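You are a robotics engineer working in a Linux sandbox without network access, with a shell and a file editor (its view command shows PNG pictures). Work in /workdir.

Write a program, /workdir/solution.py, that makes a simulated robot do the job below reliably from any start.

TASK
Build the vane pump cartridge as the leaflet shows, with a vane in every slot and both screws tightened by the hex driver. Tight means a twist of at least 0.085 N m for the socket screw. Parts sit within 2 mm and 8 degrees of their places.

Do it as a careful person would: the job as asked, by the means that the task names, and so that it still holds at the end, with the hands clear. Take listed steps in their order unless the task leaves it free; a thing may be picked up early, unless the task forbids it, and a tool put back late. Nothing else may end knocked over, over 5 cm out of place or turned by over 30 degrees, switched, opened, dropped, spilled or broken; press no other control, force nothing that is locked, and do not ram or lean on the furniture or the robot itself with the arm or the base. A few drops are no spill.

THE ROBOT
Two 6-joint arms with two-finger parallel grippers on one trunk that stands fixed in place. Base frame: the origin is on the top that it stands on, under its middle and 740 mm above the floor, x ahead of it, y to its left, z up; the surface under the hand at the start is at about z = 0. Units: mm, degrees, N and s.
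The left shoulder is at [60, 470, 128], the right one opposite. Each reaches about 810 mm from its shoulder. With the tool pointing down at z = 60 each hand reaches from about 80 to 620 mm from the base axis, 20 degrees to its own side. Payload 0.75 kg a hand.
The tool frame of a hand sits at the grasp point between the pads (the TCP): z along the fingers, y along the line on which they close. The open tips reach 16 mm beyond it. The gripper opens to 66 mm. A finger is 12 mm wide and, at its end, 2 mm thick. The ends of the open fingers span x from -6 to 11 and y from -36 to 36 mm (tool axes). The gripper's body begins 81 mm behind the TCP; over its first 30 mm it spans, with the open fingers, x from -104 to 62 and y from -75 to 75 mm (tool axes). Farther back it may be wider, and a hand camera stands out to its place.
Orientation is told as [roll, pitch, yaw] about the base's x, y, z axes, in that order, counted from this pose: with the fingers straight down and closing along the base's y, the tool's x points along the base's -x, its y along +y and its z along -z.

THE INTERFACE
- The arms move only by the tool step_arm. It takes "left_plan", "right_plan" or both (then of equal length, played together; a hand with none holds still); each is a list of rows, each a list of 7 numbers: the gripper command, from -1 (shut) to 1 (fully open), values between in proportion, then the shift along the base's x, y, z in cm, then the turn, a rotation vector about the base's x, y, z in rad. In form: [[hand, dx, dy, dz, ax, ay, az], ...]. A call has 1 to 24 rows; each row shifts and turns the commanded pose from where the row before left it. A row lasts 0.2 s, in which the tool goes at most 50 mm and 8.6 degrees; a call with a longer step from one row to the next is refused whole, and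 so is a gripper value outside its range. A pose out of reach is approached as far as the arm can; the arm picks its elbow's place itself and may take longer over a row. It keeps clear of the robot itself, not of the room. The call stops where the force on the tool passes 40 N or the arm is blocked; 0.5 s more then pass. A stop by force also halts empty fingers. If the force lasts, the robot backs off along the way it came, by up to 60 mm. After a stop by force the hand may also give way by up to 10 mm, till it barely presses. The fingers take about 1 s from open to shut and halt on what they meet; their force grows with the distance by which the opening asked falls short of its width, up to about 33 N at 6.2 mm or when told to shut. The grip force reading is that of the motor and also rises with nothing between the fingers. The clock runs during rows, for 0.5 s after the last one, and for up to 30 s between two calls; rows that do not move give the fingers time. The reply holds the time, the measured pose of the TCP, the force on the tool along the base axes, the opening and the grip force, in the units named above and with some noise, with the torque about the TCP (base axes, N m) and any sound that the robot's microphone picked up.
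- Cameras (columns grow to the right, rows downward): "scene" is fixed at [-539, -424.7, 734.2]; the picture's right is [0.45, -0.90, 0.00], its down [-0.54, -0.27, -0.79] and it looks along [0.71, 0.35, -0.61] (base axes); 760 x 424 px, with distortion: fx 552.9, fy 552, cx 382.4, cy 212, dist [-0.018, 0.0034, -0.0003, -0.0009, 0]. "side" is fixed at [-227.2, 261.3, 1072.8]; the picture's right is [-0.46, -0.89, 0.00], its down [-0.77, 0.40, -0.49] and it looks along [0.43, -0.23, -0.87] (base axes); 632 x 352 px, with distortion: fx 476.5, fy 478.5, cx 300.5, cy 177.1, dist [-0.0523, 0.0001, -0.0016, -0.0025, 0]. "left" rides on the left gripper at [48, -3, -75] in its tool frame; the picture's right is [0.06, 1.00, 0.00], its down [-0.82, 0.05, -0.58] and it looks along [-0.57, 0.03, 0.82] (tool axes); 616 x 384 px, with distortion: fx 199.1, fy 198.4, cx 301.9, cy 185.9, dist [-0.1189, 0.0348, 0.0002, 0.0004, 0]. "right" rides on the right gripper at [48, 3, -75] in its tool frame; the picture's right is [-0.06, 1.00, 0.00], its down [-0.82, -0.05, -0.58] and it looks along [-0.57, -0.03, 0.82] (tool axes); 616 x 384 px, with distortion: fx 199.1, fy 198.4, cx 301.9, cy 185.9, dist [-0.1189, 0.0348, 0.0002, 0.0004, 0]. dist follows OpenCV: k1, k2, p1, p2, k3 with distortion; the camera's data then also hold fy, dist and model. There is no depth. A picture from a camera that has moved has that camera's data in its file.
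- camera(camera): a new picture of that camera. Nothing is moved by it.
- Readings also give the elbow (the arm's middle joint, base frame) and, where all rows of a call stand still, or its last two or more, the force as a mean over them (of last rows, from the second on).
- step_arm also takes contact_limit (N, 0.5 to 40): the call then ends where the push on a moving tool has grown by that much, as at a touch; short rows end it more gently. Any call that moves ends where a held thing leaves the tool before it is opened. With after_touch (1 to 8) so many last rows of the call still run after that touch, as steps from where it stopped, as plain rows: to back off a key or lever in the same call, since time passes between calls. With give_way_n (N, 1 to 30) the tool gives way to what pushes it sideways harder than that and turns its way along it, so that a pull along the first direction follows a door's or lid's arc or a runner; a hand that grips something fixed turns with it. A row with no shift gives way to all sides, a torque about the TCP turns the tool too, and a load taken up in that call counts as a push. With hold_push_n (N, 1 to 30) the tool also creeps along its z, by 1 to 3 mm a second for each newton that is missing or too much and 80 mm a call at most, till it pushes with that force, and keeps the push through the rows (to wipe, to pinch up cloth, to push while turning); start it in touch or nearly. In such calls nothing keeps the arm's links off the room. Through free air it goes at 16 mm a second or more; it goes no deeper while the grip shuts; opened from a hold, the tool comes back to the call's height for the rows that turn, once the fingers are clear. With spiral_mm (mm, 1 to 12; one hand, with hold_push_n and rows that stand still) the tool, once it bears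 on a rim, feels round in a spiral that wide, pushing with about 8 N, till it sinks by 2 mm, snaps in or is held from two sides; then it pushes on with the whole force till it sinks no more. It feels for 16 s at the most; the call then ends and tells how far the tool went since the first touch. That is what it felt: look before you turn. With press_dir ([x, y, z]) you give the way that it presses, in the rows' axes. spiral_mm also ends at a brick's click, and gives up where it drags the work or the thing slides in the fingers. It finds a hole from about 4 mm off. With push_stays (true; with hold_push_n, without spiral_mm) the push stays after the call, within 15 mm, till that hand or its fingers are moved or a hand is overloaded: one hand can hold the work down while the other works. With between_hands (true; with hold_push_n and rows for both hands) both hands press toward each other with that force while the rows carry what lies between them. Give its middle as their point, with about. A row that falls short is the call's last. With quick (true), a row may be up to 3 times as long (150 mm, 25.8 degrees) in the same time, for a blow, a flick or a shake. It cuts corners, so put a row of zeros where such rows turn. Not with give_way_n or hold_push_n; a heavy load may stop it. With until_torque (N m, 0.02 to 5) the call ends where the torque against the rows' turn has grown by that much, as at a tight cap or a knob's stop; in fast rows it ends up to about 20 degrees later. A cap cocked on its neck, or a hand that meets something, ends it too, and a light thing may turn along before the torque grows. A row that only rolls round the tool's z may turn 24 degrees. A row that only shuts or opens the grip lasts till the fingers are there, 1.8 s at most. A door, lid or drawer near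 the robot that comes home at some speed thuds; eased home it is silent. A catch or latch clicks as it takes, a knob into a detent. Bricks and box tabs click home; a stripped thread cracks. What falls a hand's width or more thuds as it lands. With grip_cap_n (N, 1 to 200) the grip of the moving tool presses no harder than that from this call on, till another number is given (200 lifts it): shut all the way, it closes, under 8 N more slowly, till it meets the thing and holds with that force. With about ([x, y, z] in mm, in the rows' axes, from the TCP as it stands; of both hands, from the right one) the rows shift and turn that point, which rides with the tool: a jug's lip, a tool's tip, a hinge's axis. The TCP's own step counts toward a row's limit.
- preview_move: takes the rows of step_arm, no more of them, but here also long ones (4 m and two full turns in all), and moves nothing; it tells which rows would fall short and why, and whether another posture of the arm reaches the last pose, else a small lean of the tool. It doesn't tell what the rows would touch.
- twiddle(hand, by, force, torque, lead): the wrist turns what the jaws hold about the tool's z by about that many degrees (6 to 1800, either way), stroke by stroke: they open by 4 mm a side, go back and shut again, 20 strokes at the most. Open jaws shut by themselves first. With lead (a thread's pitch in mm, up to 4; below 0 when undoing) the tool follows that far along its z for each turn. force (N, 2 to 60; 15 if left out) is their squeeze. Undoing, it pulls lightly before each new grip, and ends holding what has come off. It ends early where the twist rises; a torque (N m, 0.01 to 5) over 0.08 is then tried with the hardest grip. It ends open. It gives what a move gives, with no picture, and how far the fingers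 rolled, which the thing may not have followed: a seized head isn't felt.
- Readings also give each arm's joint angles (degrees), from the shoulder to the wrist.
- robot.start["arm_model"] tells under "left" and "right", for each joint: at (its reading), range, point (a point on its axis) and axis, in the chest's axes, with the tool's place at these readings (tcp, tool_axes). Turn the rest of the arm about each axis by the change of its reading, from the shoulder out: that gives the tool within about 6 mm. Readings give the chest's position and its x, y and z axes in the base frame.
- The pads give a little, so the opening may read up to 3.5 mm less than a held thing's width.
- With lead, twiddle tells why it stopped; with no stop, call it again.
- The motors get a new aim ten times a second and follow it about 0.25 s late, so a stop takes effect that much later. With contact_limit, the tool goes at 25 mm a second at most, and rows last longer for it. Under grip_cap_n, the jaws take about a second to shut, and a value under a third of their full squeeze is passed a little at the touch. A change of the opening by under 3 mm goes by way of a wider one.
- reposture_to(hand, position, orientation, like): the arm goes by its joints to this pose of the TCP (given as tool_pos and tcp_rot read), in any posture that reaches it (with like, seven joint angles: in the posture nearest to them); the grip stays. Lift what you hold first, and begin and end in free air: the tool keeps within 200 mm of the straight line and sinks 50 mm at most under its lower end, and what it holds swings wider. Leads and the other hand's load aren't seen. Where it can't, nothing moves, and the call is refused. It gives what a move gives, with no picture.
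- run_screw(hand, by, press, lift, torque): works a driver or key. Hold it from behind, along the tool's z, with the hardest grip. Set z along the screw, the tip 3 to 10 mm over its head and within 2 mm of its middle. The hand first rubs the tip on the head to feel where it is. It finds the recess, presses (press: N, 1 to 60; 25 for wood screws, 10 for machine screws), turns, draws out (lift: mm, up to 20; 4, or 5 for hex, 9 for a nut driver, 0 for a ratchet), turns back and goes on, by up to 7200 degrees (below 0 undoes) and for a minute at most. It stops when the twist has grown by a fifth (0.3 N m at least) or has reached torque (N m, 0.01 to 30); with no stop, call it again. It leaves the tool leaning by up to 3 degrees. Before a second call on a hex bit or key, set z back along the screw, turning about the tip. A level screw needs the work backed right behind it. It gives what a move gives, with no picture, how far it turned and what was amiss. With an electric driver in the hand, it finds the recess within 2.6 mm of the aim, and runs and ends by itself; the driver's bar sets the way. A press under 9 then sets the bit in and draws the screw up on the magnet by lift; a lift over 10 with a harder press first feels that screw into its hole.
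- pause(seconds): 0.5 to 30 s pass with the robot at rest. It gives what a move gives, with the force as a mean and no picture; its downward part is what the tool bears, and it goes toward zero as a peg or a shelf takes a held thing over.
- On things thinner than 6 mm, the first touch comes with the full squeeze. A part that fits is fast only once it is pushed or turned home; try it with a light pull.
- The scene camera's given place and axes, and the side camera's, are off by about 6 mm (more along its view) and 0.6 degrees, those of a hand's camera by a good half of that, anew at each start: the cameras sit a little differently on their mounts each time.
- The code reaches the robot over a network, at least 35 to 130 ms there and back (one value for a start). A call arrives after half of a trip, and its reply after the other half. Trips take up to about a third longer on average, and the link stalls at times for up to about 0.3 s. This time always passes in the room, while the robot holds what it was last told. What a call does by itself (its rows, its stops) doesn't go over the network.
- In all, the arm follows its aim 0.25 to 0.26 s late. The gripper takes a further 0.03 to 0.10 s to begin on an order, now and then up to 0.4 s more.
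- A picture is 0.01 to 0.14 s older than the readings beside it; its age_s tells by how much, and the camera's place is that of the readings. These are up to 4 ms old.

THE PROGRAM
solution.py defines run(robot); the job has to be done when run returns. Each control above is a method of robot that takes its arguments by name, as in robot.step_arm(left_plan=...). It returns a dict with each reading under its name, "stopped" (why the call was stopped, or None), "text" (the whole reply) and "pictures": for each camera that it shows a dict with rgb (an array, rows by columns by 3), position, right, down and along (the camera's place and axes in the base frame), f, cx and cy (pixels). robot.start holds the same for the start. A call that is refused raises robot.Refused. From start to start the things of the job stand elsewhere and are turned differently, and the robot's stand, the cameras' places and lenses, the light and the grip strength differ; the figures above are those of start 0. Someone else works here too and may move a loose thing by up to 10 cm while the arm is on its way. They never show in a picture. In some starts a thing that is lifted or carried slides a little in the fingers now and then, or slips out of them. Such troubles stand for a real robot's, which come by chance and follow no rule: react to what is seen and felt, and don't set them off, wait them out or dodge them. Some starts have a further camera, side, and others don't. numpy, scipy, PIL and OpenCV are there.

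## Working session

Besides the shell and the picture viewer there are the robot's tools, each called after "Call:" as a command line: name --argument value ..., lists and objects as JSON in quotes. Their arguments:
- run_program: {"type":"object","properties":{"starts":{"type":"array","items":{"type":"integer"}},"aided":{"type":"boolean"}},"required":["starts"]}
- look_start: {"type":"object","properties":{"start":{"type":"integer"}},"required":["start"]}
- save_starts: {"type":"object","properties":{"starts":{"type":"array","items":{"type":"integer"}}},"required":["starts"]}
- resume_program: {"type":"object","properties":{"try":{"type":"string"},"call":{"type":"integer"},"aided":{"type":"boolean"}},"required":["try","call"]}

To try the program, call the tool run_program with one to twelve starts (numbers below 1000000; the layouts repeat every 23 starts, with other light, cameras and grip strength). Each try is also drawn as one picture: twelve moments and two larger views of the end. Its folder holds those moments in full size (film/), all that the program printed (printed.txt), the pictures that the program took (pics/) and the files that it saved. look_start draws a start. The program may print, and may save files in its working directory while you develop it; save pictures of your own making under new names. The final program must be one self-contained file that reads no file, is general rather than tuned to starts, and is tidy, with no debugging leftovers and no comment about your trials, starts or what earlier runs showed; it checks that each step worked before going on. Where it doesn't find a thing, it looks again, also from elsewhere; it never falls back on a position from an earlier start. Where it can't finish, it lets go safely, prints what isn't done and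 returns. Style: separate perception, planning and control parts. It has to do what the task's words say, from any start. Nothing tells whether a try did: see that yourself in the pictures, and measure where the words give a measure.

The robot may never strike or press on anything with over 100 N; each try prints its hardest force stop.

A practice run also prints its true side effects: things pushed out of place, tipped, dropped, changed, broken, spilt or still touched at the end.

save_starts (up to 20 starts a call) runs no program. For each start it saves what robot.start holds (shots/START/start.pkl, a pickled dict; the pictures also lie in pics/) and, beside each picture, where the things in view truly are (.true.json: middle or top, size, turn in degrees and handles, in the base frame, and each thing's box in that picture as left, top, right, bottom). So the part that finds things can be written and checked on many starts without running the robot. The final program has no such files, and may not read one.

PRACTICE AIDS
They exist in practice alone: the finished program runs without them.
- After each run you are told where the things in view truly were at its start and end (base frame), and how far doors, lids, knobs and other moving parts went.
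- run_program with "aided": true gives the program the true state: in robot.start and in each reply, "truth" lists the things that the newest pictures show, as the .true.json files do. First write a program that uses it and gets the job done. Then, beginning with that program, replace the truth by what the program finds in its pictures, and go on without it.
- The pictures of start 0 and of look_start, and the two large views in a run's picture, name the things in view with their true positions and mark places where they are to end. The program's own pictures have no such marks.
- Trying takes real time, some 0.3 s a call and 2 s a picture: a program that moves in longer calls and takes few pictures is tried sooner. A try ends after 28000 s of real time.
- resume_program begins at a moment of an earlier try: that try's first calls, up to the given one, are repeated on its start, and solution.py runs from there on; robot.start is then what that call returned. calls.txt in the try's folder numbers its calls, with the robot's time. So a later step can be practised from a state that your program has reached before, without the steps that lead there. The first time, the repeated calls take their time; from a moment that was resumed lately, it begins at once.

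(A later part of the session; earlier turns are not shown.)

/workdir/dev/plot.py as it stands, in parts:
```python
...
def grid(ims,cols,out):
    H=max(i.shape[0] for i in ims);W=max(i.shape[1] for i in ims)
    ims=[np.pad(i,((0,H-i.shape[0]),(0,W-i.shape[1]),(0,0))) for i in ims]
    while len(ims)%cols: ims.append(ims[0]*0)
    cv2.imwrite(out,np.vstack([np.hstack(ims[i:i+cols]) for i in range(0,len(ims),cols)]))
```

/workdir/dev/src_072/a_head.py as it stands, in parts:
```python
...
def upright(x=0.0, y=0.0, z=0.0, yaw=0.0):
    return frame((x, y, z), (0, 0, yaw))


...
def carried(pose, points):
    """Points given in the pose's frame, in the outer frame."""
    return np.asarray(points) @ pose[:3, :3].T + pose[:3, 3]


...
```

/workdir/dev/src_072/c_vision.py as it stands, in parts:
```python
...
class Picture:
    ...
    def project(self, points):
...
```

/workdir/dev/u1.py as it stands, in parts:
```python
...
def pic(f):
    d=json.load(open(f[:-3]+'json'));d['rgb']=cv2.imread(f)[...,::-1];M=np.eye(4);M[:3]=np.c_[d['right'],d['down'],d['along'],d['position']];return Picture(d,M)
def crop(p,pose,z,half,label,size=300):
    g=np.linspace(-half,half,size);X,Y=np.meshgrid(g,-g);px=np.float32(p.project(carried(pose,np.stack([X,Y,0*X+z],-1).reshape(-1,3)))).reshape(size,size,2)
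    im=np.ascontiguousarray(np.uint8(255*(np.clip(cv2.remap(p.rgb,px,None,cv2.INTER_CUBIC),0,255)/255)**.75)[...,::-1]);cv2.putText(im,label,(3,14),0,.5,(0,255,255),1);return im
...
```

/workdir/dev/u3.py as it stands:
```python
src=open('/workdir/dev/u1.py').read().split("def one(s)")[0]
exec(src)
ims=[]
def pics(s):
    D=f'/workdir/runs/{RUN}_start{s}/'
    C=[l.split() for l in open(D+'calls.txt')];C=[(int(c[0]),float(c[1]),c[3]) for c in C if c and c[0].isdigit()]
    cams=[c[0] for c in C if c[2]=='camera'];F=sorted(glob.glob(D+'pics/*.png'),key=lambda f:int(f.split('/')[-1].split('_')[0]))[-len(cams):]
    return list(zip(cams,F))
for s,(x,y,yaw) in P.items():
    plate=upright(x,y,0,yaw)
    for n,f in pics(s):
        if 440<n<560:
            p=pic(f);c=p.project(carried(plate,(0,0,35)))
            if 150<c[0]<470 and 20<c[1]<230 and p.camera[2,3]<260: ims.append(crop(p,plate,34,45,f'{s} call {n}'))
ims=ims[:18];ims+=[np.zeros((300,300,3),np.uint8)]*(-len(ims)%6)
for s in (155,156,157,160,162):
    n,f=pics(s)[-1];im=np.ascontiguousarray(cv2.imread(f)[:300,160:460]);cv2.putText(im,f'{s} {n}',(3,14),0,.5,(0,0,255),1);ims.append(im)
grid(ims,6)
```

View /workdir/v/sheet072.png

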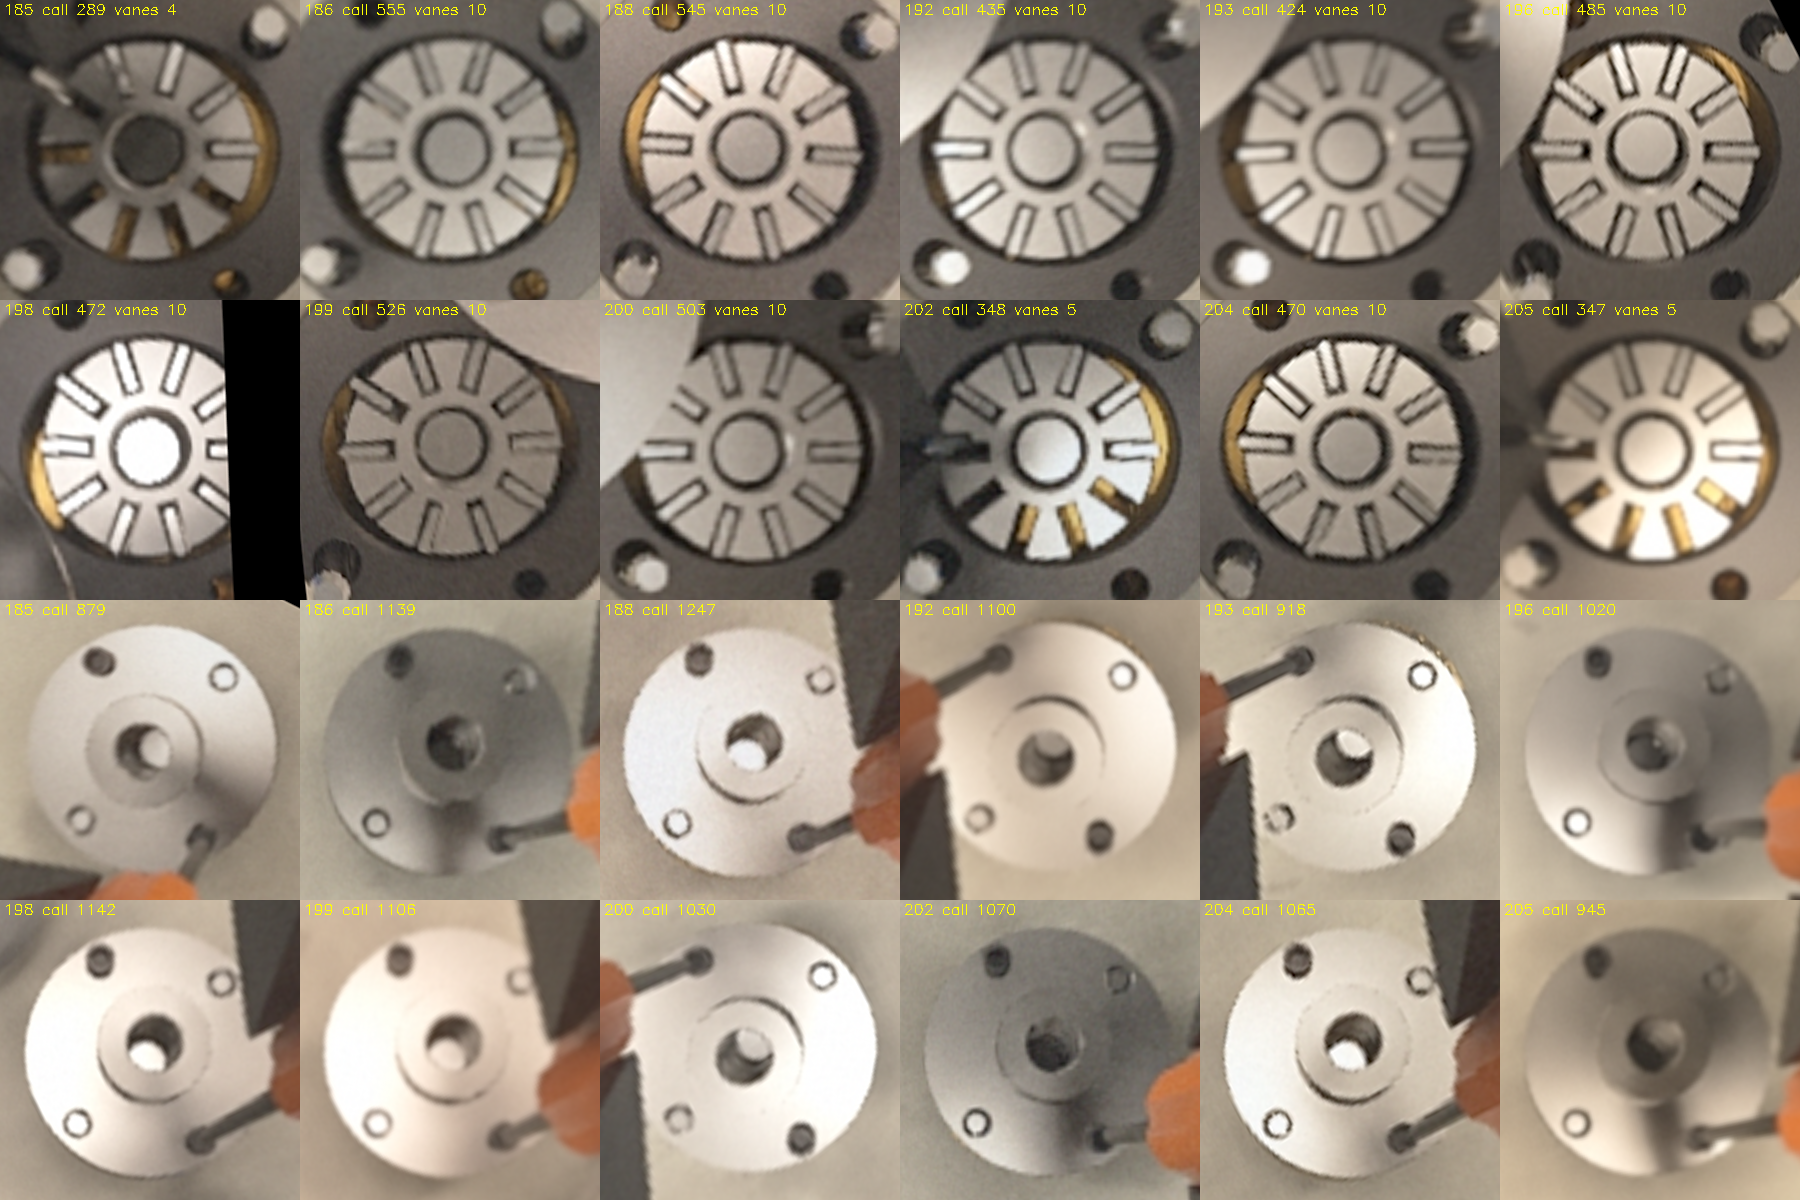

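View /workdir/v/mishaps072.png

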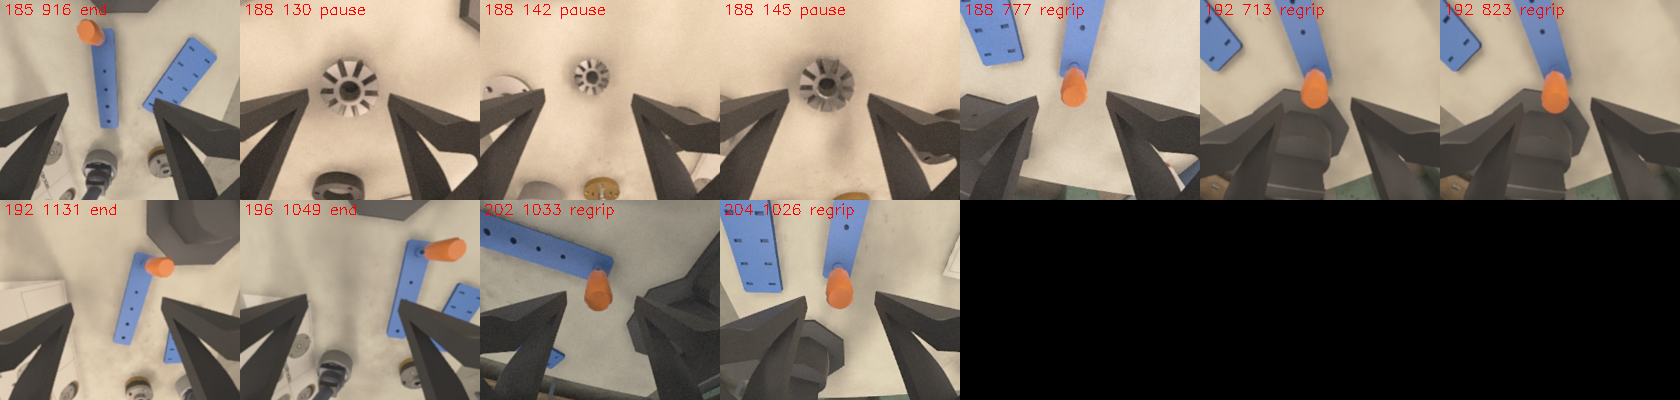

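```bash
cd /workdir && cat > dev/u7.py <<'E'
exec(open('/workdir/dev/u3.py').read().split("for s,(x,y,yaw)")[0])
for s,(x,y,yaw) in P.items():
    plate=upright(x,y,0,yaw);row=[];lo={185:375,202:420,205:410}[s]
    for n,f in pics(s):
        if lo<n<lo+110:
            p=pic(f);c=p.project(carried(plate,(0,0,35)))
            if 120<c[0]<500 and 10<c[1]<240 and p.camera[2,3]<260: row.append(crop(p,plate,34,42,f'{s} call {n}',225))
    ims+=(row+[np.zeros((225,225,3),np.uint8)]*8)[:8]
grid(ims,8,'/workdir/v/vanes072.png')
E
python3 dev/u7.py 072 185:179,26,-168 202:178,-7,80 205:143,-59,-135
```

```text
(no output)
```

View /workdir/v/vanes072.png

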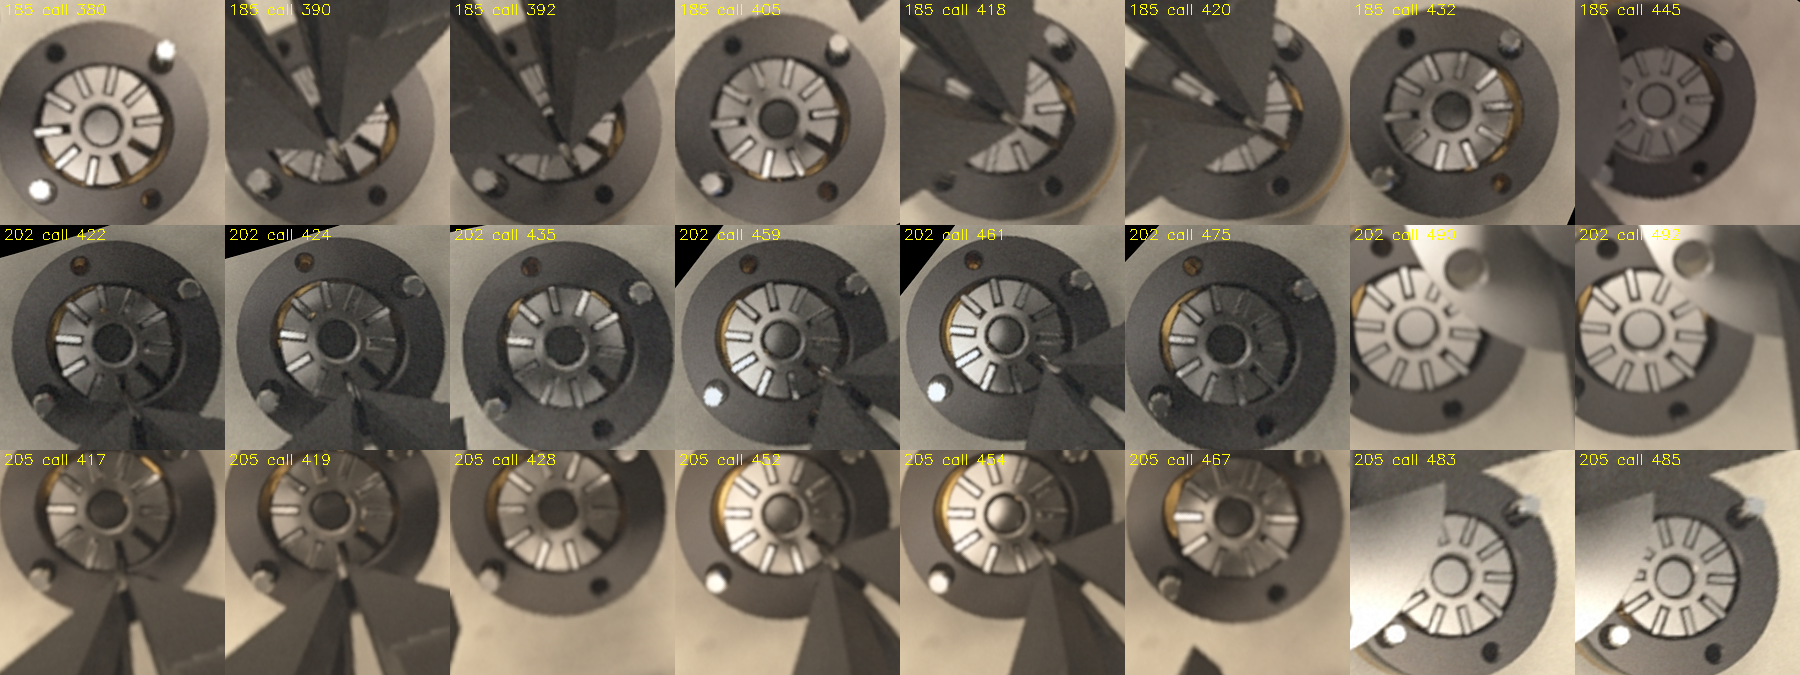

